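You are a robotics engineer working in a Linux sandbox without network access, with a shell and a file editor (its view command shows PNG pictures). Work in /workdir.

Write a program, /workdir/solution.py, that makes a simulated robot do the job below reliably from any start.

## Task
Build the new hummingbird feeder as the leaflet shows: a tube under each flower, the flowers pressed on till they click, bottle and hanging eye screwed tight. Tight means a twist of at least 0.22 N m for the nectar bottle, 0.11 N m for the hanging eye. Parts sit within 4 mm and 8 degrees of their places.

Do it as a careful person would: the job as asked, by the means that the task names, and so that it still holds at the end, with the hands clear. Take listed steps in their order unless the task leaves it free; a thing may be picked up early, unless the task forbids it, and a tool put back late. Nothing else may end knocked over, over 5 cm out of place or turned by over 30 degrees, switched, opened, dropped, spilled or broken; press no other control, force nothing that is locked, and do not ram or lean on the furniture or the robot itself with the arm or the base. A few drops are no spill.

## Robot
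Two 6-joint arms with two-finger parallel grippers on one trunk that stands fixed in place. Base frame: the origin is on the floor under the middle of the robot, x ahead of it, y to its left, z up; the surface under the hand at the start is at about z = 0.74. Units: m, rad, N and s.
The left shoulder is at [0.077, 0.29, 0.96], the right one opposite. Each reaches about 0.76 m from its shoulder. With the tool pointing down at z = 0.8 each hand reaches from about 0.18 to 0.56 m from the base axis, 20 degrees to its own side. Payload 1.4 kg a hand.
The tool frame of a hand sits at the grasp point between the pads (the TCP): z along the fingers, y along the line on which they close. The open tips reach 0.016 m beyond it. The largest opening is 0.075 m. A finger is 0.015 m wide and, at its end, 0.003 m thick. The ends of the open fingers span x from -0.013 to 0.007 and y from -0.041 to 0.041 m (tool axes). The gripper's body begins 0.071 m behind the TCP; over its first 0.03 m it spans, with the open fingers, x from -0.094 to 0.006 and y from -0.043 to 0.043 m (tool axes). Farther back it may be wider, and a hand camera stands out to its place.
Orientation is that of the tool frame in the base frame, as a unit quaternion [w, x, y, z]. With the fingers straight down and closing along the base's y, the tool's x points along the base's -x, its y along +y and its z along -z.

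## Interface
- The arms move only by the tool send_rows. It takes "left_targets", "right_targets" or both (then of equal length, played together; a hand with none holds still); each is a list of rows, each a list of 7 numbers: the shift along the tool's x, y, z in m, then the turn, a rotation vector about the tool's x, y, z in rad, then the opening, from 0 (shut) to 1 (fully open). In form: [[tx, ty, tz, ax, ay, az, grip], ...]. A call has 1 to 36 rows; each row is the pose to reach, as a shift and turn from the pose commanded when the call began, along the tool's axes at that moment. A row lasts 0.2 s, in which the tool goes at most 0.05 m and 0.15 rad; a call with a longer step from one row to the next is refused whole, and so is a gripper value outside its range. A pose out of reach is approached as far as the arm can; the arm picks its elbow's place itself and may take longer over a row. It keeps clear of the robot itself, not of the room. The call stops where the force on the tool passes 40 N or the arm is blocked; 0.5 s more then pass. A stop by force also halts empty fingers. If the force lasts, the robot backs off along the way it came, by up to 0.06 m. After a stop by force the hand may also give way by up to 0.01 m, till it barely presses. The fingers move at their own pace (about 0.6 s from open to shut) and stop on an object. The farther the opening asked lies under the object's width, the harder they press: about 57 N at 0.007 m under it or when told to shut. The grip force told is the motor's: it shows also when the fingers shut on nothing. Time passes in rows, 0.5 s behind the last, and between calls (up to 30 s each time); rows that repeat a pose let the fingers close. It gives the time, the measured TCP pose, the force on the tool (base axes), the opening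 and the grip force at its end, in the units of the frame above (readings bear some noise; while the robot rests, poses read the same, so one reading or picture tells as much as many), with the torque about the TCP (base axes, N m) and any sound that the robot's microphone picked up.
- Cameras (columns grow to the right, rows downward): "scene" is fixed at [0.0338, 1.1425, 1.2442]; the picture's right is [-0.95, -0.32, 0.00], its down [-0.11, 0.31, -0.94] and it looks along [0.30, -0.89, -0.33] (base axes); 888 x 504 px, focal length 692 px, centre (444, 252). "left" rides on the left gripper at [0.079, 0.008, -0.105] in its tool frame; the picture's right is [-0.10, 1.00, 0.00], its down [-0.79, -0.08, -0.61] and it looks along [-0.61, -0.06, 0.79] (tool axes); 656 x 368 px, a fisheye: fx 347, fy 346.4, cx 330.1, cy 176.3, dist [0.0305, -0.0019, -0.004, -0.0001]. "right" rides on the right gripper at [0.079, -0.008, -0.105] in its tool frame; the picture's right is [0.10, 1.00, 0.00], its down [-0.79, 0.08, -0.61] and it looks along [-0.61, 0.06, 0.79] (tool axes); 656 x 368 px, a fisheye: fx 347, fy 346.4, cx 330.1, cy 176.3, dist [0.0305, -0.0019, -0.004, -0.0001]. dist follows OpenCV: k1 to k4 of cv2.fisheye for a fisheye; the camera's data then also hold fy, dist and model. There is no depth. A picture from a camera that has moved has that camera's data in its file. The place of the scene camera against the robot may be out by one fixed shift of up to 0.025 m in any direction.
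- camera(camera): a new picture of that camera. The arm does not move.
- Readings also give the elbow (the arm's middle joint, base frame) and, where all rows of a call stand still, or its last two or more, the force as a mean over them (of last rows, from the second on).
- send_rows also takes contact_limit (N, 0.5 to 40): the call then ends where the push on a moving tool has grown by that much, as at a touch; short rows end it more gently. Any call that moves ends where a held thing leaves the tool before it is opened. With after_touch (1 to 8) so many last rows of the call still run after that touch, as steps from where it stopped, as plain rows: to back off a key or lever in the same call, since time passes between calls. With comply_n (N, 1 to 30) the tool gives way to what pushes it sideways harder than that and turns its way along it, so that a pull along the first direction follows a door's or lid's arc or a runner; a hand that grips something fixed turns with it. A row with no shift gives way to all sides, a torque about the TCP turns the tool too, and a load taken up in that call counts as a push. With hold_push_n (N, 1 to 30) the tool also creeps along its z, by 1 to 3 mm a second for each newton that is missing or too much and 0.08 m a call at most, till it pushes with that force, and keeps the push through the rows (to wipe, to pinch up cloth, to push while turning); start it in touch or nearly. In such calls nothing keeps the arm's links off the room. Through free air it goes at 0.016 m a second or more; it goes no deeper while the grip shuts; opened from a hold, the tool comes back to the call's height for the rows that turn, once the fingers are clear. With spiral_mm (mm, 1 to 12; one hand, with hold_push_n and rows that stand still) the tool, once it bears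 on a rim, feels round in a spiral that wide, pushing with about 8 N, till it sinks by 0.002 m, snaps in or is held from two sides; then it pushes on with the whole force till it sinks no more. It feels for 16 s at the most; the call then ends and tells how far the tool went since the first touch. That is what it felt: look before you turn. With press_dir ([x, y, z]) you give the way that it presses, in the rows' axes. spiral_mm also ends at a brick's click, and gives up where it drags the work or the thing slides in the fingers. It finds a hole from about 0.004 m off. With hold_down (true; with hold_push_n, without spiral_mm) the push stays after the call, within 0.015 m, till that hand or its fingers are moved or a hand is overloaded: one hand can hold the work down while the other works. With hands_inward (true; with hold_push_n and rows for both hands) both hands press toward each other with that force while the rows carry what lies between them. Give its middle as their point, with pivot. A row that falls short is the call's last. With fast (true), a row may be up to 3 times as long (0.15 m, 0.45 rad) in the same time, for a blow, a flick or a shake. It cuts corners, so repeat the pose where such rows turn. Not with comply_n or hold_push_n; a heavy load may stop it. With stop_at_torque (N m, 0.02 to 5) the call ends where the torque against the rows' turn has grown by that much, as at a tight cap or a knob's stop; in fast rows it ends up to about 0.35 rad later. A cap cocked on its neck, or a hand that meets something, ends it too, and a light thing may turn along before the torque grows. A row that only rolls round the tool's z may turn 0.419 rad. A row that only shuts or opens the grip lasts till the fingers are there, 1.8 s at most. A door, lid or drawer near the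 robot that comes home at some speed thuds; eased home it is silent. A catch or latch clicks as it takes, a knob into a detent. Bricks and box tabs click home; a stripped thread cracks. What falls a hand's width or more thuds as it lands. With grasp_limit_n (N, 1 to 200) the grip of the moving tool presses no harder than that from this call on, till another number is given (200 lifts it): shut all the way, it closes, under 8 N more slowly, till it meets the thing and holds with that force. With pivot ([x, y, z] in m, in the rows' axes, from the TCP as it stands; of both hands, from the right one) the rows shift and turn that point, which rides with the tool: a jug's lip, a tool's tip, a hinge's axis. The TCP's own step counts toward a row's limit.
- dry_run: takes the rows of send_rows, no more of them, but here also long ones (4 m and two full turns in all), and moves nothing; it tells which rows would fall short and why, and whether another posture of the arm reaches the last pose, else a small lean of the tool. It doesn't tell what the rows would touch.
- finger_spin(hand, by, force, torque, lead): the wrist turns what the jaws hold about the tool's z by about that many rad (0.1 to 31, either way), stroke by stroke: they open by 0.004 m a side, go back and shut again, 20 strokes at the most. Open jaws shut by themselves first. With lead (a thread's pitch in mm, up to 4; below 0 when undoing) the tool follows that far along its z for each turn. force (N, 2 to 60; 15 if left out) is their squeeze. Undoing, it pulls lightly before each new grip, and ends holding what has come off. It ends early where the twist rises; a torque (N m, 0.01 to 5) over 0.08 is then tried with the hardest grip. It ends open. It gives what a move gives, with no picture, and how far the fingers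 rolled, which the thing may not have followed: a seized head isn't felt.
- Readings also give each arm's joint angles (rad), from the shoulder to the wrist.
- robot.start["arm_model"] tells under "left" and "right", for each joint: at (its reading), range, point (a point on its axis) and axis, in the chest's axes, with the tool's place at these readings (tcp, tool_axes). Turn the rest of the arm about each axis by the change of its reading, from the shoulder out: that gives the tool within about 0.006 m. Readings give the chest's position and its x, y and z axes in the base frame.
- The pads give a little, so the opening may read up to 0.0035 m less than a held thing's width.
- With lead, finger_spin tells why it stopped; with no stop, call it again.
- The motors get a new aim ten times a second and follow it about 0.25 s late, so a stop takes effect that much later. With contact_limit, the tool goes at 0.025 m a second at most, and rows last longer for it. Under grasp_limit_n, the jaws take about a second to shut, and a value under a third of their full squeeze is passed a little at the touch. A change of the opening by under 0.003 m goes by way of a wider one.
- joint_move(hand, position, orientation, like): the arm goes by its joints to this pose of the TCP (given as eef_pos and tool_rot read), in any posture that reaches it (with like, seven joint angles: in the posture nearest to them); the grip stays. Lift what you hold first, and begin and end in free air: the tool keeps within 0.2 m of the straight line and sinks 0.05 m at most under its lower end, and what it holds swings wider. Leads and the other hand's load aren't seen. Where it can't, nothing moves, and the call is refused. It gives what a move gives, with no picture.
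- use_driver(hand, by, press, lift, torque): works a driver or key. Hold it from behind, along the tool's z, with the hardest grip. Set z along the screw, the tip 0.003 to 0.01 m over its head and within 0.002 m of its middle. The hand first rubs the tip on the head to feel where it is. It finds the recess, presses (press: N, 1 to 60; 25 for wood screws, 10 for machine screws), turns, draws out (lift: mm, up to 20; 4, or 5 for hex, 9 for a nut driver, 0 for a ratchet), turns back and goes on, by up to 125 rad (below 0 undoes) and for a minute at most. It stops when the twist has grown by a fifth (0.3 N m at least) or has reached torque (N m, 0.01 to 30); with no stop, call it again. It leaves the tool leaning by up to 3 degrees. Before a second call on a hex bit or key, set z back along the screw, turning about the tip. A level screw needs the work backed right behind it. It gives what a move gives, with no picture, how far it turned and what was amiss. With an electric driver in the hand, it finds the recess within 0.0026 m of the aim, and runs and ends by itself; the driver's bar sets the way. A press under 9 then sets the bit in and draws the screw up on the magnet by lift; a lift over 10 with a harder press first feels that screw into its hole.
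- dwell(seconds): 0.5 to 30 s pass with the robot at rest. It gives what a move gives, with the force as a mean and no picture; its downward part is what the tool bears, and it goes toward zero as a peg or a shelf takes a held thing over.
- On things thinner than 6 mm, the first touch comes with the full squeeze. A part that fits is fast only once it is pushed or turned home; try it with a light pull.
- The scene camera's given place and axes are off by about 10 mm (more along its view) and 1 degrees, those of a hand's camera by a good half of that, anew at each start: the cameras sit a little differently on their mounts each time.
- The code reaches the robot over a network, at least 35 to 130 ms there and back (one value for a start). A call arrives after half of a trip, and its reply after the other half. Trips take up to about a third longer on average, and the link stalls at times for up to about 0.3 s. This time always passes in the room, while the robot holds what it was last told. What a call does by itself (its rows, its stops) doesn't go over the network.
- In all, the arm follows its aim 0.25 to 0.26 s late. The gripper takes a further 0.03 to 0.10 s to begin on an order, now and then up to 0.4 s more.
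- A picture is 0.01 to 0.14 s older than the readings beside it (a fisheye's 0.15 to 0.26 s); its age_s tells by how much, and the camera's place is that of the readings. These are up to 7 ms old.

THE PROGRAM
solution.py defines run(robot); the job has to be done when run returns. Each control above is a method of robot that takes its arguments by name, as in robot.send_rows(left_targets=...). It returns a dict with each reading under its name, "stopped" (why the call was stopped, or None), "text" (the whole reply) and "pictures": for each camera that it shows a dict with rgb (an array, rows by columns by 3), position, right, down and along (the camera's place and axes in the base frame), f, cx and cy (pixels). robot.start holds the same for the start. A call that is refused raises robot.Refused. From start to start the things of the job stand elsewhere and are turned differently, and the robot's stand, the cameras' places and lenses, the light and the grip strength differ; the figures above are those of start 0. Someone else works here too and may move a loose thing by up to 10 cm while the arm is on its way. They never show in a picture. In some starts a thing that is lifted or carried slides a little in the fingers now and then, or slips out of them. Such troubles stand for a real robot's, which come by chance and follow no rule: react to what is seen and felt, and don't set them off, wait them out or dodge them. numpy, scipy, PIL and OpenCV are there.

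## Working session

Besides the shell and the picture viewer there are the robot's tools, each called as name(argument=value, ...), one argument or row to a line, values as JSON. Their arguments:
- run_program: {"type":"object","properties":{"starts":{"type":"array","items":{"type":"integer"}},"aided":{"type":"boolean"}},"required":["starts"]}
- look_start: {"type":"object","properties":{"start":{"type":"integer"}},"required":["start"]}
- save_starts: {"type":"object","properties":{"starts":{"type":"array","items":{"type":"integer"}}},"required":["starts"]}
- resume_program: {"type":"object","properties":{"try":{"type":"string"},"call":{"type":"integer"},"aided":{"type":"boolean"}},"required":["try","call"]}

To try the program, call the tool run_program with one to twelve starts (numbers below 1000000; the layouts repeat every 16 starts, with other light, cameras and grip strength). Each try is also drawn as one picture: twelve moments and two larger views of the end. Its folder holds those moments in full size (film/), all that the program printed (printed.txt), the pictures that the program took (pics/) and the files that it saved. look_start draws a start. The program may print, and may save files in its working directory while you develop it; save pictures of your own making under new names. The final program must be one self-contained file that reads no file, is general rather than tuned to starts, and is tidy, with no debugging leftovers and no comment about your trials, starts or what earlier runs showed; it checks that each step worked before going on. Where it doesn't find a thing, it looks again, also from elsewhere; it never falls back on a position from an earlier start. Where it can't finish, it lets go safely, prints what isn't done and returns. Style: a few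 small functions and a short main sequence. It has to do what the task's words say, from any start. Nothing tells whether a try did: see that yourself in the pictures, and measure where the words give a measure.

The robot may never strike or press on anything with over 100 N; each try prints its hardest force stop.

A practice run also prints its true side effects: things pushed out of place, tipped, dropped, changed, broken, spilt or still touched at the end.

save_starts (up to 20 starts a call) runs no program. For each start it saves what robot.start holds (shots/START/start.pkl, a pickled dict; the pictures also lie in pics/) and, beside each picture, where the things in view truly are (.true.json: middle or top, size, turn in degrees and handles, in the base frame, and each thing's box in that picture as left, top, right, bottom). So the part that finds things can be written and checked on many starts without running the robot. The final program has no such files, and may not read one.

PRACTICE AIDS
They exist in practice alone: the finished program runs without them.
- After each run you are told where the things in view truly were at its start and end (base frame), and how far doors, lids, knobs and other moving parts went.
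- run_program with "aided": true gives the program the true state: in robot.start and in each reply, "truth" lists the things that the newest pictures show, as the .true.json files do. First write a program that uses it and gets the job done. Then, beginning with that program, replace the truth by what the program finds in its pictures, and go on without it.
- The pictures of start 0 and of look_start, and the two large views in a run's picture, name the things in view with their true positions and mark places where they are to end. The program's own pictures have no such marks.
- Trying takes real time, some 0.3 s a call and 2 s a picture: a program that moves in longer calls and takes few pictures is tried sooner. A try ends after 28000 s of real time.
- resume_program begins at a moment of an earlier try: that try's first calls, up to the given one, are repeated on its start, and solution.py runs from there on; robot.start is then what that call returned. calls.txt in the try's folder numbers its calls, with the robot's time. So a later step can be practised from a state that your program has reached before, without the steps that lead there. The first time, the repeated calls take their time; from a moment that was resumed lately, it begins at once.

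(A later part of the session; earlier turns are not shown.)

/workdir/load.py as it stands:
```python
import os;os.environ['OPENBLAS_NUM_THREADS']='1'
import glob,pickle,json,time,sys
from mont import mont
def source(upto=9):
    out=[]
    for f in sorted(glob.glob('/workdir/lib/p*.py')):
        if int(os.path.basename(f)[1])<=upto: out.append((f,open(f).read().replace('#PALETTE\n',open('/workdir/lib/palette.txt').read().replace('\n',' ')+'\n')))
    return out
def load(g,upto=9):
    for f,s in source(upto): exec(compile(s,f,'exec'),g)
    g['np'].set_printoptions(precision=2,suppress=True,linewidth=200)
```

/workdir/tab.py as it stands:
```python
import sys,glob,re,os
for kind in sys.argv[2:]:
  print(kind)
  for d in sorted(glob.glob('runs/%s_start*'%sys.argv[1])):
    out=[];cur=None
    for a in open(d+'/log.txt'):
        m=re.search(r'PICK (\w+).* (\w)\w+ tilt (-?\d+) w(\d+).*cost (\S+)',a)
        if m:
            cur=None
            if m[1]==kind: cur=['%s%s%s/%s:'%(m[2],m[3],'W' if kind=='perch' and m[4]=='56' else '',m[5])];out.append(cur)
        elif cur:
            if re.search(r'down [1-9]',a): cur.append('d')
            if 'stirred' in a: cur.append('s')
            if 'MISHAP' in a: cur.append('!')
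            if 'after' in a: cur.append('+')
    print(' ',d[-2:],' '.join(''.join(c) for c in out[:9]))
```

```bash
cd /workdir && cat lib/p7_job.py
```

```text
# ---------------------------------------------------------------- building

# In the leaflet's order: on what each part sits and where, how deep it goes in,
# how far short of that it may stop in the fingers, and the push (N) that sets it home.
Place = namedtuple('Place', 'host seats depth short push')
PLACES = {
    'cover': Place('basin', [at(z=0.028)], 0.037, 0.003, 3),
    'tube': Place('cover', [T @ at(0.05, 0, -0.017) for T in FIVE], 0.02, 0.012, 1.5),
    'flower': Place('tube', [at(z=0.0235)], 0.0085, 0.003, 8),
    'perch': Place('basin', [T @ at(0.1039, 0, 0.006) for T in FIVE], 0.0145, 0.004, 3),
    'ring': Place('basin', [at(z=0.05)], 0.015, 0.008, 1.5),
    'bottle': Place('basin', [at(z=0.0605)], 0.0045, 0.0022, 3),
    'moat': Place('bottle', [at(z=0.1)], 0.0345, 0.012, 1.5),
    'eye': Place('bottle', [at(z=0.131)], 0.0035, 0.0018, 2),
}
# The twist (N m) to be read at the wrist, with a margin for the joints' friction.
TWISTS = {'bottle': 0.5, 'eye': 0.37}
# By how much a held part shows too far along the tool's x.
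SIGHT_ERRORS = {'cover': 0.0007, 'flower': 0.001, 'perch': -0.0007}
# Where a seat is tried, one after the other, about the place where it shows: along the tool's x and y.
TRIES = np.array([(0, 0), (0, 0), (1.3, 0), (-1.3, 0), (0, 0.9), (0, -0.9), (2.6, 0), (-2.6, 0)]) * MM
Seat = namedtuple('Seat', 'host T')

# Poses of the right hand from which the table is looked over: x, y, z, turn and tilt.
PARK = (0.27, -0.48, 0.97, 0.9, 0)
VIEWS = [(0.30, -0.18, 0.96, 1.4, 0), (0.42, -0.14, 0.97, 0.3, 0.2), (0.36, -0.24, 0.96, -1.2, 0), (0.43, -0.36, 0.97, 0, 0.2)]
NARROW = 0.008
WORKPLACE = np.array([0.35, 0.0])


def view_pose(side, x, y, z, yaw, tilt):
    sign = 1 if side == 'right' else -1
    return at(x, y * sign, z) @ turn(z=yaw * sign) @ turn(y=-tilt) @ DOWN


def seat_pose(seat, height=0.0):
    return upright(seat.host.pose() @ seat.T @ at(z=height))


def seat_goals(kind, seats):
    return Goals(np.array([seat_pose(seat) for seat in seats]), 0, PLACES[kind].depth)


def offset(body, seat):
    return (body.pose() - seat_pose(seat))[:3, 3]


def sits(body, seat, above=0.0035):
    x, y, z = offset(body, seat)
    return np.hypot(x, y) < 0.004 and -0.01 < z < above and lean(body.pose()) < 0.13


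class Builder:
    def __init__(self, robot):
        self.robot, self.world = robot, World(robot.start)
        self.arms = {side: Arm(robot, self.world, side) for side in SHOULDER}
        self.busy, self.last_place = self.arms['right'], WORKPLACE
        self.plan, self.deliveries = None, 0

    @property
    def basin(self):
        return self.world.things('basin')[0]

    @property
    def holder(self):
        return next((arm for arm in self.arms.values() if arm.load), None)

    def loose(self, *kinds):
        return [body for body in self.world.things(*kinds) if not body.parent]

    def fitted(self, *kinds):
        return [body for body in self.world.things(*kinds) if isinstance(body.parent, Body)]

    def missing(self, kind):
        return KINDS[kind].count - sum(body.fast for body in self.fitted(kind))

    def open_seats(self, kind, yaws=(0,)):
        """The seats in which no part of the kind is fast yet, each turned by the yaws."""
        host, done = PLACES[kind].host, [body for body in self.fitted(kind) if body.fast]
        seats = [Seat(body, T @ turn(z=yaw)) for body in ([self.basin] if host == 'basin' else self.fitted(host))
                 for T in PLACES[kind].seats for yaw in yaws]
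        return [seat for seat in seats if all(norm(offset(body, seat)[:2]) > 0.02 for body in done)]

    def choices(self, kind):
        """The open seats in every turn that the part may have there."""
        seats = self.open_seats(kind, np.arange(0, 6.28, KINDS[kind].period if kind in ('cover', 'perch') else pi / 12))
        if not seats:
            raise Hopeless(f'there is no seat for a {kind}')
        return seats

    # ------------------------------------------------------------ looking

    def park(self, arm):
        T = view_pose(arm.side, *PARK)
        if norm((arm.hand.T - T)[:3, 3]) > 0.04:
            arm.travel(T)

    def use(self, side):
        """The arm of that side, with the other one out of its way."""
        for arm in self.arms.values():
            if arm.side != side:
                self.park(arm)
        if self.busy.side != side:
            self.busy = self.arms[side]
            self.busy.rest()
        return self.busy

    def survey(self):
        """Look over the table; the arms' offsets are found from its large things first, then everything is."""
        large = ('basin', 'cover', 'ring')
        shots = [(side, arm.hand.q, arm.hand.width, Picture(self.robot.start['pictures'][side]['rgb']))
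                 for side, arm in self.arms.items()]
        for side, _, _, picture in shots * 2:
            self.world.observe(self.world.hands[side], picture, large)
        for side, view in [('right', PARK), *product(['left'], VIEWS + [PARK]), *product(['right'], VIEWS[::-1])]:
            arm = self.arms[side]
            with suppress(Mishap):
                arm.travel(view_pose(side, *view), NARROW)
            shots.append((side, arm.hand.q, arm.hand.width, arm.look(large)))
        self.world.start_over()
        for side, q, width, picture in shots:
            self.world.hands[side].moved(q, width)
            self.world.observe(self.world.hands[side], picture, KINDS)

    def views_of(self, xy):
        """Bring the nearer hand, or else the free one, to one view of a place after another."""
        side, other = ('left', 'right') if xy[1] > 0 else ('right', 'left')
        if self.arms[side].load:
            side, xy = other, np.clip(xy, [0, -0.18], [1, 0.18])
        arm, bearing = self.use(side), np.arctan2(*(xy - SHOULDER[side][:2])[::-1])
        for yaw in (0, 1.1, -1.1):
            q = raised(arm.hand, at(*xy, 0.85) @ turn(z=bearing + yaw) @ at(x=-0.07) @ DOWN, 0.94)
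            if slack(q) > 0.03 and clearance(arm.hand, arm.hand.true_pose(q), NARROW, obstacles(self.world)) > 0.012:
                with suppress(Mishap):
                    arm.travel(arm.hand.true_pose(q), NARROW)
                yield arm

    def find(self, kind):
        """Make sure that a loose thing of the kind is known: look near the last place of work, then all over."""
        places = np.array([self.last_place, *product((0.27, 0.45, 0.62), (-0.48, -0.16, 0.16, 0.48))])
        views = (arm for xy in sorted(places, key=lambda xy: norm(xy - self.last_place)) for arm in self.views_of(xy))
        while not self.loose(kind):
            arm = next(views, None)
            if not arm:
                raise Hopeless(f'no {kind} is to be seen')
            arm.look(KINDS)

    def inspect(self, kind):
        """Look where something went wrong, until the basin and all parts of the kind have shown again."""
        for arm in self.views_of(self.last_place):
            picture = arm.look()
            if self.basin_missed():
                self.world.relocate(picture, arm.hand, self.basin)
            for seat in self.open_seats(kind):
                self.world.probe(picture, arm.hand, kind, self.basin, seat_pose(seat))
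            self.world.observe(arm.hand, picture, KINDS)
            if not self.in_doubt(kind):
                return
        for body in self.fitted(kind):
            if not body.credit:
                self.world.forget(body)

    def in_doubt(self, kind):
        return self.world.lacks(kind) or not all(body.credit for body in [self.basin, *self.fitted(kind)])

    def basin_missed(self):
        bodies = [self.basin, *self.fitted('cover', 'bottle')]
        return any(body.missed for body in bodies) and not any(body.seen for body in bodies)

    def confirm(self, arm, body):
        """Look, and insist that the picture does not tell against the thing being where it is thought to be."""
        picture = arm.look()
        if arm.load and arm.load.missed:
            self.world.refit(picture, arm.hand, arm.load)
        if body.kind == 'basin' and not body.parent and self.basin_missed():
            self.world.relocate(picture, arm.hand, body)
        self.world.reconsider(picture, arm.hand, body)
        if body is not arm.load and (self.basin_missed() if body.kind == 'basin' else body.missed or not body.credit):
            body.credit = 0
            if not body.parent and not body.fast:
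                self.world.forget(body)
                self.world.observe(arm.hand, picture, KINDS)
            raise Mishap(f'the {body.kind} does not show where it was')

    # ------------------------------------------------------------ taking and leaving

    def grasp(self, arm, plan, distances):
        """From nearby, steer the open fingers round the part by sight and shut them on it."""
        body, hold = plan.body, inv(plan.body.pose()) @ plan.grasp.T
        for distance in distances:
            self.confirm(arm, body)
            tolerance = 0.004 if distance else 0.0016
            arm.settle(backed_off(body.pose() @ hold, distance), PADS, tolerance, tolerance)
        if norm(arm.error(body.pose() @ hold, PADS)[0]) > 0.005:
            raise Mishap(f'the fingers did not get round the {body.kind}')
        arm.grip(plan.grasp.width + 0.005)
        arm.grip(0)
        if not -0.0045 < arm.hand.width - plan.grasp.width < 0.003:
            raise Mishap(f'the fingers missed the {body.kind}')
        body.put(arm.hand, inv(arm.hand.T) @ body.pose(), IN_HAND, 0.4, PADS)
        self.plan, self.deliveries, arm.heard = plan, 0, ''

    def reach(self, plan):
        arm, self.last_place = self.use(plan.side), plan.grasp.T[:2, 3]
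        arm.travel(backed_off(plan.grasp.T, 0.045), plan.opening)
        self.grasp(arm, plan, (0.02, 0.001, 0))
        return arm

    def pick(self, plan):
        arm = self.reach(plan)
        arm.rise({'basin': 0.01, 'perch': 0.025}.get(plan.body.kind, 0.02))
        self.confirm(arm, plan.body)

    def release(self, arm, seat=None):
        """Stop pushing, open the fingers and draw them back."""
        body = arm.load
        arm.follow([arm.hand.q], hold=0)
        T = body.pose()
        if seat:
            T = at(*seat_pose(seat, offset(body, seat)[2] * (body.kind in TWISTS))[:3, 3]) @ turn(z=heading(T))
            body.put(self.basin, inv(self.basin.pose()) @ T, SEATED, 0.3)
        elif lean(T) < 0.3:
            body.put(None, resting(body.kind, turn(z=heading(T)), T[:2, 3]), STANDING)
        else:
            body.put(None, T, FALLEN)
        arm.grip(max(arm.hand.width, 0.028) + 0.019 if body.kind in TWISTS else arm.hand.width + 0.011)
        arm.move(backed_off(arm.hand.T, 0.025), 0.006)

    def set_down(self, arm, T):
        body, self.last_place = arm.load, T[:2, 3]
        arm.travel(at(z=0.012) @ T @ inv(body.T))
        self.confirm(arm, body)
        arm.settle(at(z=0.004) @ T @ inv(body.T), PADS, 0.004, 0.003)
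        arm.move(at(z=(T - body.pose())[2, 3] - 0.001) @ arm.hand.T, 0.002, push=0.7)
        self.release(arm)
        self.confirm(arm, body)

    def put_away(self, arm):
        """Leave the load on the table: where it was meant to go, or else anywhere near."""
        stops = table_stops(self.world, arm.load, (arm.hand.T[:2, 3] + MIDDLE[arm.side][:2]) / 2)
        for goals in [self.plan.goals, stops] if self.plan.goals and not self.plan.goals.depth else [stops]:
            goal = easiest_goal(self.world, arm.hand, arm.load, goals)
            if goal is not None:
                return self.set_down(arm, goals.poses[goal])
        T = resting(arm.load.kind, pose(R=arm.load.pose()[:3, :3]), stops.poses[0, :2, 3])
        return self.set_down(arm, T)

    def withdraw(self):
        """After a mishap: remember the pose, feel whether the load is still held, and draw the hand back."""
        arm, body = self.busy, self.busy.load
        arm.hand.setbacks.append(arm.hand.T)
        if body:
            arm.grip(0)
            if arm.hand.width < 0.6 * self.plan.grasp.width:
                self.last_place = arm.hand.T[:2, 3]
                self.lose(body)
            elif self.caught(arm):
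                body.fast |= self.clicked(arm)
                self.release(arm, Seat(self.basin, inv(self.basin.pose()) @ body.pose()))
        if not arm.load and not arm.opening:
            arm.grip(arm.hand.width + 0.012)
        if arm.hand.T[2, 3] < 0.93 or arm.load:
            arm.rise(0.04)

    def caught(self, arm):
        """Whether lifting the load might lift the feeder with it."""
        body = arm.load
        threaded = body.kind in TWISTS and any(sits(body, seat) for seat in self.open_seats(body.kind))
        return threaded or self.clicked(arm) or (body.fast and body is not self.basin)

    def lose(self, body):
        if body.kind == 'basin':
            body.put(None, resting('basin', turn(z=heading(body.pose())), body.pose()[:2, 3]), STANDING)
            body.credit = 0
        else:
            self.world.forget(body)

    # ------------------------------------------------------------ fitting

    def peek(self, arm, T):
        """Check on the basin from one side of a pose in which the load will hide it."""
        dots = obstacles(self.world)
        poses = [at(z=height) @ T @ at(y=y) for height, y in product((0.01, 0.04, 0.07), (-0.1, 0.1))]
        costs = [strain(arm.hand, T) + crowding(clearance(arm.hand, T, arm.hand.width, dots, arm.load) - 0.01)
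                 + norm((T - arm.hand.T)[:3, 3]) for T in poses]
        if min(costs) < np.inf:
            arm.travel(poses[np.argmin(costs)])
            self.confirm(arm, self.basin)

    def aim(self, arm, seat, height, tolerance):
        """Hold the load's lower end at a height over its seat, going by what the camera shows of both."""
        body = arm.load
        for _ in range(3):
            self.confirm(arm, self.basin)
            target = seat_pose(seat, height) @ inv(body.T)
            shift, spin = arm.error(target, body.T[:3, 3])
            if norm(shift[:2]) < 1.3 * tolerance and abs(shift[2]) < 0.0015 + tolerance and norm(spin) < 0.05:
                break
            if norm(shift[:2]) > 0.012:
                arm.travel(at(z=0.008) @ target)
            else:
                arm.settle(target, body.T[:3, 3], tolerance, 0.001 + tolerance)

    def lower(self, arm, seat):
        """Lower the load, gently at first, and tell whether it went into the seat."""
        body, place = arm.load, PLACES[arm.load.kind]
        entry = min(max(place.depth - 0.006, 0), offset(body, seat)[2])
        for height, short, push, step in ((entry, min(place.short, 0.003), 1.5, 0.002), (0, place.short, place.push, 0.004)):
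            arm.move(seat_pose(seat, min(height, offset(body, seat)[2] - 0.001)) @ inv(body.T), step, push=push)
            note('  down', height, offset(body, seat))
            if offset(body, seat)[2] > height + short or self.clicked(arm):
                return self.clicked(arm)
        for push in (12, 18, 25) if body.kind == 'flower' else ():
            if not self.clicked(arm):
                arm.move(at(z=-0.002) @ arm.hand.T, push=push)
        return body.kind != 'flower' or self.clicked(arm)

    @staticmethod
    def clicked(arm):
        return arm.load.kind == 'flower' and 'snap' in arm.heard.split('pop')[-1]

    def insert(self, arm, seat):
        """Set the load into its seat; where it stays on the rim, learn from that, lift it and try a little to one side."""
        body, depth = arm.load, PLACES[arm.load.kind].depth
        if sits(body, seat, depth) and self.lower(arm, seat):
            return
        if body.kind == 'cover':
            self.peek(arm, seat_pose(seat, depth + 0.016) @ inv(body.T))
        arm.travel(seat_pose(seat, depth + 0.016) @ inv(body.T))
        self.aim(arm, seat, depth + 0.007, 0.004)
        for shift in TRIES + [SIGHT_ERRORS.get(body.kind, 0), 0]:
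            aside = Seat(seat.host, at(*(arm.hand.T[:2, :2] @ shift) @ seat.host.pose()[:2, :2]) @ seat.T)
            self.aim(arm, aside, depth + 0.003, 0.0007)
            note('  aimed', offset(body, aside), wrap(heading(body.pose()) - heading(seat_pose(seat))), lean(body.pose()), 'q%.2f' % body.quality)
            if self.lower(arm, aside):
                return
            self.confirm(arm, self.basin)
            if abs(offset(body, seat)[2] - depth) < 0.004:
                self.world.touch(body, seat.host, offset(body, seat)[2] - depth)
            note('  touched', offset(body, seat), (offset(body, seat) * [1, 1, 0]) @ arm.hand.T[:3, :2])
            arm.move(at(z=depth + 0.004 - offset(body, seat)[2]) @ arm.hand.T, 0.004)
        raise Mishap(f'the {body.kind} did not go in')

    def fit(self, arm, seat):
        body, self.last_place = arm.load, self.basin.T[:2, 3]
        self.insert(arm, seat)
        body.fast = body.kind not in TWISTS or self.screw(arm)
        self.leave(arm, seat)

    def leave(self, arm, seat):
        """Let go of a part on its seat, and see that it stays there."""
        body = arm.load
        self.release(arm, seat)
        self.confirm(arm, body)
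        note('  after', offset(body, seat), lean(body.pose()), 'q%.2f' % body.quality, body.seen)
        body.fast &= sits(body, seat) or body.kind == 'flower'

    def screw(self, arm):
        """Turn the held part by one stroke; once it resists, go on in small steps. Tells whether it is tight."""
        axis, twist, readings = arm.load.pose()[:3, 3], TWISTS[arm.load.kind], [0]
        reply = arm.turn(axis, sweep(arm.hand, axis, arm.hand.T), push=4, stop_at_torque=0.4 * twist)
        note('  stroke', reply[arm.side + '_ft_torque'][2], arm.load.pose()[:3, 3])
        for _ in range(12 if reply['stopped'] else 0):
            readings.append(arm.turn(axis, 0.02, push=10, twist=twist)[arm.side + '_ft_torque'][2])
            note('  tighten', readings[-1], heading(arm.hand.T @ DOWN), arm.load.pose()[:3, 3])
            if np.mean(readings[-2:]) >= twist:
                return True
        return False

    # ------------------------------------------------------------ choosing the next step

    def plan_basin(self, points, limit):
        """A move of the basin that brings some of its points within easy reach, if they are not and there is room."""
        def distance(T):
            return max(shoulder_distance(point[:2]) for point in apply(T @ inv(self.basin.T), points))

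        if distance(self.basin.T) < limit:
            return None
        stops = [resting('basin', turn(z=heading(self.basin.T) + yaw), xy)
                 for xy in free_spots(self.world, self.basin, WORKPLACE, 2) for yaw in ALL_ROUND[::2] if abs(xy[1]) < 0.17]
        stops = np.array([T for T in stops if distance(T) < distance(self.basin.T) - 0.05])
        goals = Goals(stops, np.array([15 * distance(T) for T in stops]), 0)
        return plan_transfer(self.world, self.basin, self.basin.T, goals, obstacles(self.world, self.basin))

    def plan_clearing(self, bodies, kinds, gap):
        """A move that takes away a loose part of those kinds which is nearer than the gap to one of the bodies."""
        def distance(other):
            return min((load_gap(other.pose(), other.mesh, body.dots()) for body in bodies if body is not other), default=1)

        for other in sorted(self.loose(*kinds), key=distance):
            if distance(other) < gap:
                stops = table_stops(self.world, other, WORKPLACE + (other is not self.basin) * np.array([0.05, 0.3 * np.sign(other.T[1, 3])]))
                stops = stops._replace(costs=stops.costs + 3 * (1 - stops.poses[:, 2, 2]))
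                plan = plan_transfer(self.world, other, other.T, stops, obstacles(self.world, other))
                if plan:
                    return plan
        return None

    def plan_fetch(self, bodies, goals):
        """The easiest move that brings one of the loose parts to a seat, or to a stop on its way there."""
        plan = cheapest(plan_transfer(self.world, body, body.pose(), goals, obstacles(self.world, body)) for body in bodies)
        if not plan or plan.cost > 3.5:
            plan = cheapest([plan, *[plan_relay(self.world, body, goals) for body in ([plan.body] if plan else bodies)]])
        return plan

    def plans(self, kind):
        """Moves that would help, the most urgent first; fallen parts go before the others, while there is a choice of seats."""
        goals, parts = seat_goals(kind, self.choices(kind)), self.loose(kind)
        fallen = [body for body in parts if lean(body.T) > 0.5]
        yield self.plan_clearing(parts, ['bottle'], 0.002)
        if not self.fitted(kind, 'ring'):
            yield self.plan_basin([self.basin.T[:3, 3]], 0.5 if self.fitted('cover') else 0.45)
        yield self.plan_fetch(fallen, goals)
        yield self.plan_clearing(fallen, PLACES, 0.015)
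        yield self.plan_fetch([body for body in parts if body not in fallen], goals)
        if any(within_grasp(self.world, body) for body in parts):
            yield self.plan_basin(goals.poses[:1, :3, 3], 0.4)
        yield self.plan_clearing(parts, HOLDS, 0.025)

    def fetch(self, kind):
        """Pick up what has to be moved next."""
        self.find(kind)
        for self.world.leeway in (0, 0.004):
            plan = next(filter(None, self.plans(kind)), None)
            if plan:
                return self.pick(plan)
        raise Hopeless(f'no hand can get at the {kind}')

    def deliver(self, arm):
        """Take the load to the easiest seat, unless it is bound for the table or has not gone in with this hold."""
        self.deliveries += 1
        if arm.load.kind in PLACES and self.deliveries <= 3 and (not self.plan.goals or self.plan.goals.depth):
            seats = self.choices(arm.load.kind)
            goal = easiest_goal(self.world, arm.hand, arm.load, seat_goals(arm.load.kind, seats))
            if goal is not None:
                return self.fit(arm, seats[goal])
        return self.put_away(arm)

    def go_on(self, body):
        """Take hold of a part that is on its seat but not yet home, and screw or press it on."""
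        seat = min(self.choices(body.kind), key=lambda seat: norm((seat_pose(seat) - body.pose()) * [1, 1, 1, 100]))
        if body.kind in TWISTS:
            plan = plan_stroke(self.world, body)
        else:
            plan = plan_transfer(self.world, body, body.pose(), seat_goals(body.kind, [seat]), obstacles(self.world, body) - [0, 0, 0.004])
        if not plan:
            raise Hopeless(f'no hand can get at the {body.kind}')
        if body.kind not in TWISTS:
            return self.fit(self.reach(plan), seat)
        arm, start = self.use(plan.side), backed_off(plan.grasp.T, 0.02)
        if norm((arm.hand.T - start)[:3, 3]) < 0.025 and arm.opening > plan.opening - 0.004:
            arm.swing(start)
        else:
            arm.travel(backed_off(start, 0.025), plan.opening)
        self.grasp(arm, plan, (0.001, 0))
        body.fast = self.screw(arm)
        return self.leave(arm, seat)

    def advance(self, kind):
        begun = [body for body in self.fitted(kind) if not body.fast]
        if self.holder:
            self.deliver(self.use(self.holder.side))
        elif begun:
            self.go_on(begun[0])
        else:
            self.fetch(kind)

    def complete(self, kind):
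        """Fit all parts of one kind, recovering from mishaps."""
        troubled = False
        for _ in range(2 * KINDS[kind].count + 24 + 16 * (kind in TWISTS)):
            try:
                if troubled:
                    self.withdraw()
                    if self.in_doubt(kind):
                        self.inspect(kind)
                    troubled = False
                if not self.missing(kind):
                    return
                checkpoint(self, kind)
                self.advance(kind)
            except (Mishap, self.robot.Refused) as mishap:
                note('MISHAP', mishap)
                troubled = True
        raise Hopeless(f'the {kind} failed too often')

    def stand_clear(self):
        """Put down what is still held, and take both hands away."""
        for arm in [self.busy, *self.arms.values()] * 2:
            with suppress(Mishap, Hopeless, self.robot.Refused):
                if arm.load:
                    self.put_away(arm)
                self.park(arm)


def build(builder, kinds):
    try:
        builder.find('basin')
        builder.basin.fast = True
        for kind in kinds:
            builder.complete(kind)
    except Hopeless as reason:
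        note('HOPELESS', kind, reason)
    builder.stand_clear()
    note('END missing', {kind: builder.missing(kind) for kind in PLACES if builder.missing(kind)})
```

```bash
cd /workdir && cat rep.sh mv.py mo.py fk.sh; sh rep.sh 023 | head -150
```

```text
for d in runs/$1_start*; do echo == ${d##*start}; grep -E "MISHAP|HOPE|END|Error|SURVEY|cpu|heard.*(crack|thud|pop)" $d/log.txt | cut -c1-130; done; python tab.py $1 cover tube flower perch ring bottle moat eye | grep -v '^  [0-9]* $'
# mv.py cols scale [box] -- 45:87 45:r346 ...   (run prefix via RUN env, default 018)
from view import *
a=sys.argv;k=a.index('--');box=list(map(int,a[3:k])) or (0,0,656,330);ims=[];lab=[];C={}
for x in a[k+1:]:
    s,x=x.split(':');raw=x[0]=='r';x=x.lstrip('r')
    d=sorted(glob.glob('runs/%s_start%s'%(os.environ.get('RUN','018'),s)))[0]
    if d not in C: C[d]=records(d)
    R=C[d]
    sel=[r for r in R if int(x.split('-')[0])<=r['call']<=int(x.split('-')[1])] if '-' in x else [min(R,key=lambda r:abs(r['call']-int(x)))]
    ims+=[draw(r,float(a[2]),box,raw) for r in sel];lab+=['%s:%d%s'%(s,r['call'],r['side'][0]) for r in sel]
mont(ims,int(a[1]),'v/m.png',1,lab)
# mo.py RUN start a b
from load import *
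load(globals(),1)
d=f'runs/{sys.argv[1]}_start{sys.argv[2]}';a,b=map(int,sys.argv[3:5]);f=open(d+'/moves.pkl','rb')
while 1:
    try: m=pickle.load(f)
    except: break
    if a<=m[0]<=b:
        print(m[0],m[1][0],m[6],len(m[7]),(forward(m[1],m[3])[:3,3]*1000).round(),'lag',((m[2]-m[3])*1000).round().astype(int),'q',m[3],'F',m[4][:3].round())
        if len(sys.argv)>5 and m[0]==int(sys.argv[5]): print(m[7])
# compact offline plan listing
for s in "$@"; do echo "== $s"; python fake.py "${RUN:-018}_start$s/state*survey*" 2>&1 | awk '/PICK/{k=$3;sub(/\(.*/,"",k);c=$0;sub(/.*cost /,"",c); if(c+0>1.6||/TABLE/||(k=="perch"&&/w8/)){print;p=1}else p=0;next} /FIT/{if(p)print;next} {print}' | cut -c1-120; done
== 34
31 t55 SURVEY {} basin(501 -17 773 l0 h3 c2) bottle(608 -94 766 l90 h84 c2)
364 t513 MISHAP the flower does not show where it was
989 t1497 END missing {}
989 t1497 cpu 60
== 35
30 t54 SURVEY {} basin(532 75 773 l0 h5 c2)
271 t417 MISHAP stopped in row 8 (right hand): the arm was blocked (hand on something outside); the commanded pose is now the meas
328 t500 MISHAP the basin does not show where it was
342 t531 MISHAP the basin does not show where it was
360 t567 MISHAP the basin does not show where it was
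444 t694 MISHAP the basin does not show where it was
460 t727 MISHAP the basin does not show where it was
462 t731   reply send_rows  {'heard': 'pop'}
479 t765 MISHAP the basin does not show where it was
1291 t2032 MISHAP there is no way to that pose
1318 t2070 END missing {}
1318 t2070 cpu 77
== 37
31 t55 SURVEY {} basin(390 -141 773 l0 h20 c2) flower(235 -503 749 l0 h65 c1)
729 t1111 MISHAP the moat did not go in
955 t1487 END missing {}
955 t1487 cpu 47
== 38
30 t56 SURVEY {} basin(460 49 773 l0 h-9 c2) eye(296 -32 762 l0 h-171 c1) tube(252 229 756 l0 h-1 c1) bottle(605 -189 795 l42 h2 c
605 t923 MISHAP the perch did not go in
1165 t1865 END missing {}
1165 t1865 cpu 72
== 40
31 t58 SURVEY {'eye': 0} basin(348 36 773 l0 h9 c2)
318 t494 MISHAP the flower does not show where it was
337 t538 MISHAP the flower does not show where it was
356 t582 MISHAP the flower does not show where it was
375 t626 MISHAP the flower does not show where it was
394 t669 MISHAP the flower does not show where it was
413 t713 MISHAP the flower does not show where it was
433 t759 MISHAP the flower does not show where it was
452 t802 MISHAP the flower does not show where it was
471 t846 MISHAP the flower does not show where it was
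490 t890 MISHAP the flower does not show where it was
509 t935 MISHAP the flower does not show where it was
528 t979 MISHAP the flower does not show where it was
547 t1023 MISHAP the flower does not show where it was
568 t1068 MISHAP the flower does not show where it was
598 t1131 MISHAP the flower does not show where it was
628 t1194 MISHAP the flower does not show where it was
658 t1258 MISHAP the flower does not show where it was
688 t1323 MISHAP the flower does not show where it was
718 t1387 MISHAP the flower does not show where it was
746 t1450 MISHAP the flower does not show where it was
767 t1497 MISHAP the flower does not show where it was
795 t1559 MISHAP the flower does not show where it was
816 t1606 MISHAP the flower does not show where it was
844 t1668 MISHAP the flower does not show where it was
865 t1716 MISHAP the flower does not show where it was
893 t1779 MISHAP the flower does not show where it was
912 t1824 MISHAP the flower does not show where it was
931 t1870 MISHAP the flower does not show where it was
931 t1870 HOPELESS flower the flower failed too often
934 t1880 END missing {'flower': np.int64(2), 'perch': 5, 'ring': 1, 'bottle': 1, 'moat': 1, 'eye': 1}
934 t1880 cpu 177
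== 42
31 t55 SURVEY {} basin(476 -150 773 l0 h-1 c2)
244 t364 MISHAP the basin does not show where it was
269 t409 MISHAP the basin does not show where it was
1063 t1639 END missing {}
1063 t1639 cpu 61
== 43
30 t54 SURVEY {} basin(422 -115 773 l0 h60 c2) bottle(347 -216 766 l89 h-177 c2) tube(281 -58 746 l83 h-99 c2) eye(210 -577 762 l0
193 t295 MISHAP the tube does not show where it was
200 t314 MISHAP the tube does not show where it was
503 t748 MISHAP the basin does not show where it was
916 t1462 END missing {}
916 t1462 cpu 53
== 44
31 t55 SURVEY {} basin(430 -80 773 l0 h-0 c2)
900 t1413 END missing {}
900 t1413 cpu 47
cover
  34 l28/0.4:d+
  35 l28/0.4:d+
  37 l28/0.3:d+
  38 l42/1.4:d+
  40 l7/0.1:d+
  42 l35/0.7:d+
  43 r21/0.2:d+
  44 l21/0.2:d+
tube
  34 l7/0.0:d+ r7/0.0:d+ l14/0.2:d+ l28/0.5:d+ l35/1.9:d+
  35 l7/0.0:d+ l14/0.1:d+ l21/0.3:d+ l28/0.4:d+ l28/0.5:d+
  37 r7/0.0:d+ r7/0.0:d+ l14/0.1:d+ l14/0.1:d+ r21/0.8:d+
  38 l7/0.0:d+ l7/0.0:d+ l7/0.1:d+ l14/0.2:d+ l14/0.3:d+
  40 l7/0.0:d+ l7/0.0:d+ l14/0.0:d+ l-14/1.0:dd+ l-14/0.6:d+
  42 r7/0.0:d+ r7/0.0:d+ r35/0.5:d+ r35/0.8:ddd+ l49/2.4:d!d! l7/3.3: r52/1.9:d+
  43 r42/3.4:d+ r-7/0.2:d+ r0/0.6:d+ r-7/0.3:d+ r-7/1.3:! r0/2.4:! r-21/1.9:d+
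  44 l7/0.0:d+ r7/0.0:d+ l14/0.1:d+ l21/0.2:d+ l28/0.5:d+
flower
  34 r7/0.0:dd+ r7/0.1:d+ r7/1.4:d+ r14/1.9:d+ r14/0.1:! r21/0.3:d+
  35 r28/0.5:d+ r35/0.9:d!d+ r35/1.2:d!!! r42/1.9:ddd+ r49/3.1:!!! r14/2.3: l35/1.1:d+ l54/6.9: l35/0.9:dd+
  37 r7/0.0:d+ r7/0.0:d+ r0/0.1:d+ r14/0.1:d+ r28/0.5:d+
  38 l7/0.0:ddddddd+ r7/0.0:dd+ r14/0.1:d+ r21/0.5:d+ r28/0.6:d+
  40 r7/0.0:d+ r7/0.1:d+ r0/0.4:d+ l-14/2.8:! l-14/3.9:! l-14/4.8:! l-14/5.9:! l-14/6.9:! l-14/7.9:!
  42 r7/0.0:d+ r14/0.3:d+ r28/0.5:d+ r28/0.5:d+ r7/0.7:d+
  43 r-7/0.7: r7/0.0:d+ r7/0.1:d+ r14/0.1:d+ r14/0.2:d+ r7/0.2:d+
  44 r7/0.0:d+ r7/0.0:d+ r0/0.1:d+ r7/0.1:d+ r0/1.4:d+
perch
  34 r7W/0.1:d+ r21W/0.3:dddd+ r7W/0.4:d+ r7W/0.4:d+ r21W/0.5:ddd+
  35 r14W/0.5:d+ l42W/2.3:dd+ l42/4.5:ddd+ r35/4.7:d+ r14W/7.0: l42W/1.5:d+
  37 r7W/0.1:d+ r7W/0.2:d+ r7W/0.2:d+ r7W/0.3:d+ r7W/0.4:d+
  38 l21W/0.1:d+ r7W/0.2:d+ r7W/0.3:d+ r42W/1.8:dddddddd!dddddddd+ r35W/3.1:d+
  42 r7W/0.1:d+ r21W/0.2:d+ r7W/0.3:d+ r14W/0.4:dddd+ r7W/0.4:d+
  43 r14W/0.1:d+ r14W/0.1:dd+ r7W/0.3:d+ r-7W/1.6:d+ r-14W/1.2:!d+
  44 r7W/0.1:d+ r14W/0.2:d+ r21W/0.4:d+ r7W/0.4:ddddd+ r7W/0.5:d+
ring
  34 r14/0.4:d+
  35 l21/0.5:d+
  37 l21/0.7:d+
  38 l0/1.7:d+
  42 l42/1.7:d+
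  43 l21/0.5:d+
  44 l21/0.5:d+
bottle
  34 r-14/4.6: r-14/2.7: r14/0.0:+++++++
  35 l21/0.2:++++++++++
  37 r21/0.1:+++++++
  38 r21/2.8: r21/0.1:+++++++
  42 r7/0.0:+++++++
  43 r28/10.1:++++++++
  44 r14/0.0:+++++++
moat
  34 l14/0.1:d+
  35 l28/0.3:d+
  37 l49/2.2:dddddddd!dddddddd+
  38 l21/0.1:d+
  42 l56/5.8: r21/0.1:d+
  43 l35/0.4:d+
  44 l28/0.4:d+
eye
  34 r21/0.2:+++++++++++++
  35 r52/3.1:++++++++++++!+
  37 r14/1.0:++++++++
  38 l21/0.4:+++++++++++++
  42 r14/0.1:++++++++++++++
  43 r14/0.1:++++++++++
  44 r35/1.0:++++++++++++++
```

```bash
cd /workdir && grep -v "aimed\|down\|touched" runs/023_start40/log.txt | head -70; nproc; free -g
```

```text
31 t58 SURVEY {'eye': 0} basin(348 36 773 l0 h9 c2)
31 t58 PICK cover(422 265 751 l0 h20 c2) left tilt 7 w38 o57 cost 0.1 
45 t86   held w 36.6 [1.4 -0.0 24.3] q0.78
45 t86 FIT [348.5 35.8] left tilt 7 r390 q3 1.65 q5 -0.0 q6 -0.3
63 t109   after [0.3 0.6 -0.4] 1.6 q0.78 True
63 t109 PICK tube(367 399 756 l0 h3 c2) left tilt 7 w14 o33 cost 0.0 
74 t125   held w 12.8 [1.3 0.0 37.9] q0.85
74 t125 FIT [313.2 0.5] left tilt 5 r390 q3 1.59 q5 0.0 q6 -0.0
89 t148   after [-0.3 0.2 -0.6] 2.4 q0.86 True
89 t148 PICK tube(490 468 756 l0 h-1 c2) left tilt 7 w14 o33 cost 0.0 
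100 t164   held w 12.6 [2.1 -0.0 37.4] q0.84
100 t164 FIT [304.4 59.2] left tilt 5 r342 q3 1.86 q5 -0.0 q6 0.0
118 t192   after [-0.3 0.4 -0.9] 1.5 q0.86 True
118 t192 PICK tube(557 353 756 l0 h-0 c2) left tilt 14 w14 o33 cost 0.0 
129 t206   held w 12.6 [5.7 -0.1 37.2] q0.88
129 t206 FIT [398.1 43.7] left tilt 13 r421 q3 1.61 q5 -0.0 q6 0.0
144 t226   after [-0.2 0.2 -0.6] 0.5 q0.82 True
144 t226 PICK tube(199 375 756 l0 h1 c2) left tilt -14 w14 o33 cost 1.0 
156 t243   held w 12.7 [-6.1 -0.5 35.3] q0.67
156 t243 FIT [355.6 85.6] left tilt -13 r367 q3 1.27 q5 -0.0 q6 0.1
187 t290   after [0.6 0.7 -0.3] 2.5 q0.94 True
187 t290 PICK tube(218 249 756 l0 h2 c2) left tilt -14 w14 o33 cost 0.6 
198 t305   held w 12.6 [-7.8 -0.1 36.0] q0.69
198 t305 FIT [370.7 -9.0] left tilt -14 r439 q3 1.12 q5 0.2 q6 -1.0
217 t337   after [-0.2 0.0 -0.1] 1.6 q0.88 True
217 t337 PICK flower(326 -387 749 l0 h83 c2) right tilt 7 w30 o49 cost 0.0 
232 t360   held w 28.3 [0.3 -0.1 21.7] q0.89
232 t360 FIT [370.1 -8.4] right tilt 5 r424 q3 1.41 q5 0.0 q6 0.1
245 t378   reply send_rows  {'heard': 'snap'}
249 t382   after [-0.6 -0.5 -0.5] 3.5 q0.91 True
249 t382 PICK flower(277 -382 749 l0 h94 c2) right tilt 7 w30 o49 cost 0.1 
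261 t401   held w 28.3 [1.9 -0.0 23.0] q0.88
261 t401 FIT [303.0 59.1] right tilt 5 r433 q3 1.35 q5 -0.0 q6 0.0
275 t424   reply send_rows  {'heard': 'snap'}
279 t429   after [0.4 -0.7 0.1] 3.7 q0.91 True
279 t429 PICK flower(402 -425 749 l0 h67 c2) right tilt 0 w30 o49 cost 0.4 
290 t446   held w 28.5 [-1.6 0.2 22.2] q0.93
290 t446 FIT [312.3 0.6] right tilt -2 r391 q3 1.45 q5 -0.0 q6 0.0
304 t471   reply send_rows  {'heard': 'snap'}
308 t475   after [-0.3 -0.3 0.1] 3.4 q0.94 True
308 t475 PICK flower(192 -24 749 l0 h85 c2) left tilt -14 w30 o49 cost 2.8 
318 t494 MISHAP the flower does not show where it was
327 t515 PICK flower(192 -23 749 l0 h14 c1) left tilt -14 w30 o49 cost 3.9 
337 t538 MISHAP the flower does not show where it was
346 t559 PICK flower(192 -23 749 l0 h87 c1) left tilt -14 w30 o49 cost 4.8 
356 t582 MISHAP the flower does not show where it was
365 t602 PICK flower(192 -23 749 l0 h15 c1) left tilt -14 w30 o49 cost 5.9 
375 t626 MISHAP the flower does not show where it was
384 t646 PICK flower(192 -22 749 l0 h87 c1) left tilt -14 w30 o49 cost 6.9 
394 t669 MISHAP the flower does not show where it was
403 t690 PICK flower(192 -23 749 l0 h87 c1) left tilt -14 w30 o49 cost 7.9 
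413 t713 MISHAP the flower does not show where it was
422 t734 PICK flower(192 -22 749 l0 h87 c1) left tilt -14 w30 o49 cost 9.0 
433 t759 MISHAP the flower does not show where it was
442 t779 PICK flower(192 -23 749 l0 h15 c1) left tilt -14 w30 o49 cost 10.0 
452 t802 MISHAP the flower does not show where it was
461 t823 PICK flower(192 -23 749 l0 h14 c1) left tilt -14 w30 o49 cost 11.1 
471 t846 MISHAP the flower does not show where it was
480 t867 PICK flower(192 -23 749 l0 h14 c1) left tilt -14 w30 o49 cost 12.1 
490 t890 MISHAP the flower does not show where it was
499 t911 PICK flower(192 -23 749 l0 h87 c1) left tilt -14 w30 o49 cost 13.1 
509 t935 MISHAP the flower does not show where it was
518 t955 PICK flower(192 -23 749 l0 h86 c1) left tilt -14 w30 o49 cost 14.2 
528 t979 MISHAP the flower does not show where it was
537 t1000 PICK flower(192 -23 749 l0 h87 c1) left tilt -14 w30 o49 cost 15.1 
547 t1023 MISHAP the flower does not show where it was
556 t1043 PICK flower(192 -23 749 l0 h14 c1) left tilt -14 w31 o50 cost 13.0 
568 t1068 MISHAP the flower does not show where it was
586 t1106 PICK flower(192 -23 749 l0 h15 c1) left tilt -14 w31 o50 cost 14.2 
598 t1131 MISHAP the flower does not show where it was
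2
               total        used        free      shared  buff/cache   available
Mem:               3           0           3           0           0           3
Swap:              0           0           0
```

```bash
cd /workdir && cat view.py; RUN=023 python mv.py 2 1.2 -- 40:309-327 && python mo.py 023 40 308 327
```

```text
# view.py run cols scale [x0 y0 x1 y1] -- calls   (a-b ranges allowed; prefix r = raw)
from load import *
load(globals(),4);exec(open('lib/dbg.py').read())
def records(d):
    f=open(d+'/rec.pkl','rb');R=[]
    while 1:
        try: R.append(pickle.load(f))
        except Exception: break
    P=[p for p in sorted(glob.glob(d+'/pics/*.png'),key=lambda p:int(os.path.basename(p).split('_')[0])) if '/000_' not in p and 'scene' not in p]
    for r,p in zip(R,P[len(P)-len(R):] if not glob.glob(d+"/pics/000_*") else P): r['file']=p
    return R
def draw(r,sc,box,raw=False):
    im=cv2.resize(cv2.imread(r['file']),None,fx=sc,fy=sc,interpolation=cv2.INTER_CUBIC);S=[(MESH[k],inv(r['cam'])@T) for k,T,_,_ in r['B']]
    for b,q,(m,T),c in zip(r['B'],r['Q'],S,contours(S)) if not raw else ():
        uv=project(apply(T,c.points))
        for u in uv: cv2.circle(im,tuple((((u+.5)*sc-.5)*4).round().astype(int)),2,(0,255,0) if b[2] else (255,0,255),-1,cv2.LINE_AA,2)
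        if len(uv) and b[0] in KINDS: cv2.putText(im,b[0][:2]+'%d'%(q*100),tuple((uv[uv[:,0].argmax()]*sc).astype(int)),0,0.4,(0,0,0),1,cv2.LINE_AA)
    x0,y0,x1,y1=(int(v*sc) for v in box);return im[y0:y1,x0:x1]
if __name__=='__main__':
    a=sys.argv;k=a.index('--');d=sorted(glob.glob(f'runs/{a[1]}*'))[0];R=records(d);box=list(map(int,a[4:k])) or (0,0,656,330);ims=[];lab=[]
    for x in a[k+1:]:
        raw=x[0]=='r';x=x.lstrip('r')
        sel=[r for r in R if int(x.split('-')[0])<=r['call']<=int(x.split('-')[1])] if '-' in x else [min(R,key=lambda r:abs(r['call']-int(x)))]
        ims+=[draw(r,float(a[3]),box,raw) for r in sel];lab+=['%d%s'%(r['call'],r['side'][0]) for r in sel]
    mont(ims,int(a[2]),'v/m.png',1,lab)
310 r follow 28 [ 270. -484.  970.] lag [  2  -4  -6   4 -16   4] q [-0.56  0.01  1.85  1.25 -0.   -1.45] F [ 0. -0. -0.]
314 l follow 30 [199. -25. 809.] lag [  3 -11   9  -4   0  -2] q [-0.98  0.72  1.62  0.96  0.2  -0.82] F [-0.  0. -1.]
317 l follow 6 [195. -24. 786.] lag [ 0 -2 -5  3  4  5] q [-0.99  0.75  1.67  0.87  0.21 -0.83] F [-1.  0.  1.]
319 l follow 12 [194. -23. 825.] lag [-1 -8 -3 -1  1  0] q [-0.99  0.68  1.62  1.    0.21 -0.83] F [-0.  0. -1.]
321 l follow 30 [273. 477. 972.] lag [-1 -2  5 -7  2 -5] q [0.54 0.02 1.84 1.29 0.02 1.51] F [-0. -0. -1.]
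325 r follow 32 [158. -80. 939.] lag [ 1 -7  1  4 13 -3] q [ 1.13  0.04  1.94  1.13 -0.03  0.03] F [1. 0. 0.]
```

View /workdir/v/m.png

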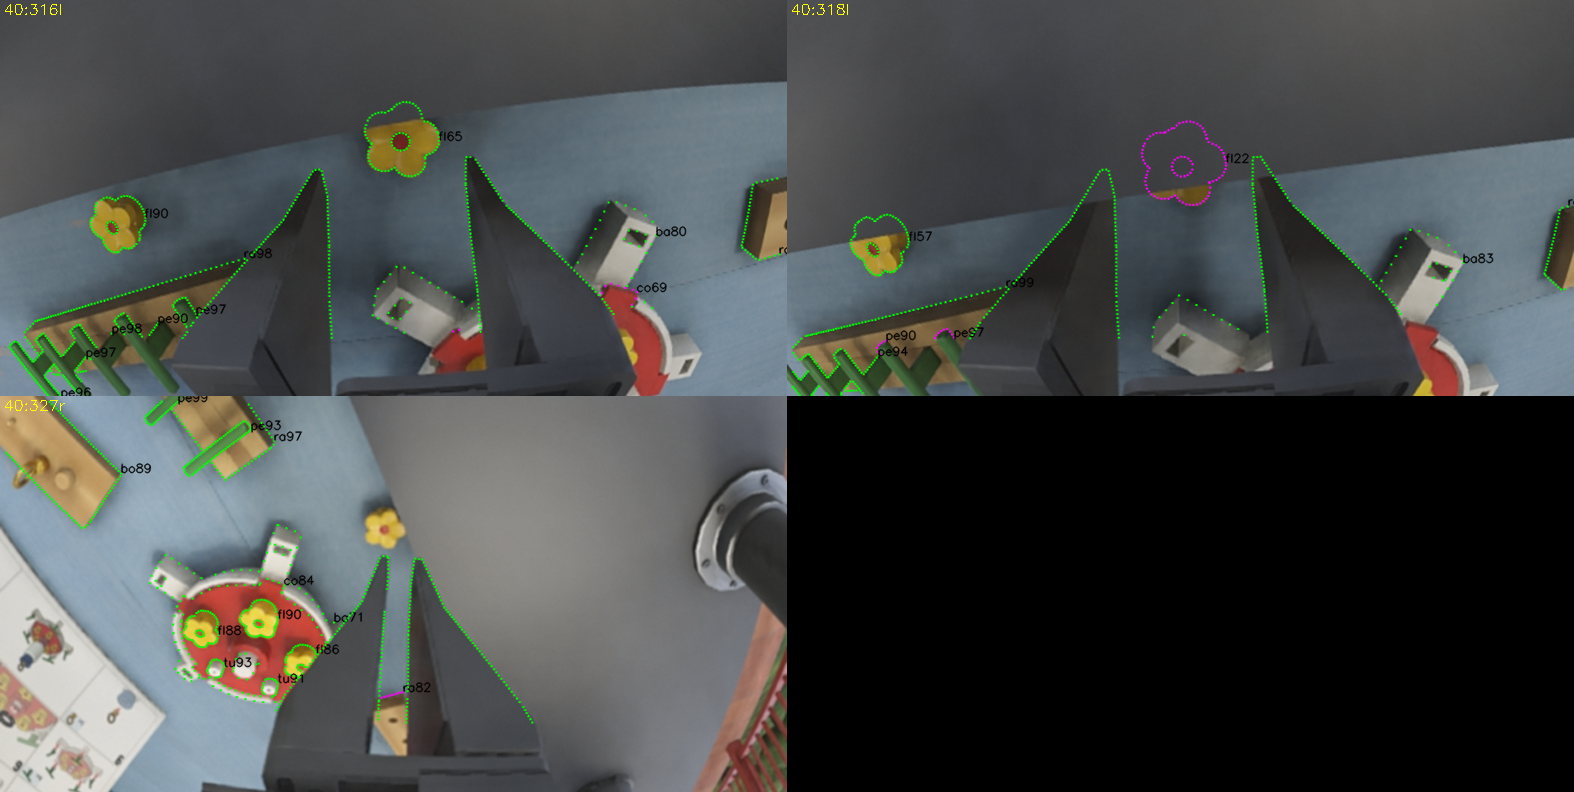

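```bash
cd /workdir && RUN=023 python mv.py 3 1 -- 35:328 35:342 35:360 35:444 35:460 35:479 42:244 42:269 43:503 && awk '$1>255 && $1<520' runs/023_start35/log.txt | cut -c1-150
```

```text
265 t407   aimed [0.6 0.8 11.2] 1.1 4.3 q0.81
266 t409   down 2.5 [-0.1 -0.5 3.0]
267 t411   down 0 [-2.7 -2.1 -0.9]
270 t416   reply send_rows stopped in row 8 (right hand): the arm was blocked (hand on something outside); the comman {}
271 t417 MISHAP stopped in row 8 (right hand): the arm was blocked (hand on something outside); the commanded pose is now the measured one
273 t421 FIT [490.7 101.1] right tilt 32 r584 q3 0.70 q5 -0.1 q6 -0.2
287 t439   aimed [-0.2 -0.5 9.6] -2.4 4.4 q0.83
288 t441   down 2.5 [1.1 2.0 0.3]
289 t443   reply send_rows  {'heard': 'snap'}
289 t443   down 0 [-0.1 1.1 -1.6]
293 t448   after [-0.5 -0.1 -0.5] 7.2 q0.83 True
293 t448 PICK flower(541 -293 749 l0 h43 c2) right tilt 35 w30 o49 cost 1.2 
305 t465   held w 28.3 [8.5 -0.1 20.3] q0.68
305 t465 FIT [552.8 31.2] right tilt 33 r590 q3 0.70 q5 0.0 q6 0.0
324 t496   aimed [-0.7 -0.2 11.4] -0.3 0.8 q0.80
325 t498   down 2.5 [2.9 2.3 8.1]
326 t498   touched [1.1 0.2 7.7] [-0.9 -0.4]
328 t500 MISHAP the basin does not show where it was
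339 t524 FIT [551.9 31.1] right tilt 32 r589 q3 0.58 q5 0.0 q6 0.0
342 t531 MISHAP the basin does not show where it was
353 t555 FIT [552.6 31.3] right tilt 32 r590 q3 0.55 q5 0.0 q6 0.0
360 t567 MISHAP the basin does not show where it was
371 t591 SET [385.0 -375.0] lean 0 right tilt 32 r330 q3 2.40 q5 0.0 q6 0.0
380 t605   lies flower(385 -373 749 l0 h7 c2)
380 t605 PICK flower(385 -373 749 l0 h7 c2) right tilt 42 w30 o49 cost 1.9 
391 t617   held w 28.2 [10.0 0.2 21.4] q0.76
391 t617 FIT [553.3 31.0] right tilt 38 r589 q3 0.89 q5 -0.2 q6 -0.3
400 t631   aimed [0.2 -0.5 11.0] 3.9 2.9 q0.74
401 t633   down 2.5 [2.9 1.9 8.8]
402 t633   touched [1.8 2.1 8.7] [-2.1 -0.2]
410 t644   aimed [0.3 -0.3 12.0] -2.1 1.9 q0.73
411 t646   down 2.5 [2.4 2.1 8.1]
412 t646   touched [1.7 2.2 8.5] [-2.1 -0.1]
421 t661   aimed [0.9 0.4 10.2] 3.6 7.7 q0.68
422 t663   down 2.5 [0.3 1.7 3.9]
423 t665   reply send_rows  {'heard': 'snap'}
423 t665   down 0 [-0.8 -0.0 -2.8]
427 t670   after [-0.7 -0.2 -1.2] 6.0 q0.79 True
427 t670 PICK flower(544 -216 749 l0 h99 c2) right tilt 49 w30 o49 cost 3.1 
438 t684   held w 28.4 [11.1 0.1 21.7] q0.88
438 t684 FIT [582.9 80.8] right tilt 44 r640 q3 0.58 q5 0.1 q6 0.0
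444 t694 MISHAP the basin does not show where it was
455 t718 FIT [542.2 125.7] right tilt 45 r636 q3 0.48 q5 -0.3 q6 -0.3
460 t727 MISHAP the basin does not show where it was
462 t731   reply send_rows  {'heard': 'pop'}
473 t755 FIT [582.6 78.9] right tilt 45 r638 q3 0.63 q5 -0.1 q6 -0.2
479 t765 MISHAP the basin does not show where it was
490 t789 SET [385.0 -375.0] lean 0 right tilt 45 r325 q3 2.65 q5 0.1 q6 0.0
499 t804   lies flower(384 -374 749 l0 h5 c2)
499 t804 PICK flower(384 -374 749 l0 h5 c2) right tilt 14 w30 o49 cost 2.3 TO TABLE
511 t823   held w 28.3 [2.3 0.0 22.7] q0.87
511 t823 SET [510.0 -115.0] lean 0 right tilt 12 r484 q3 0.93 q5 -0.1 q6 -0.4
```

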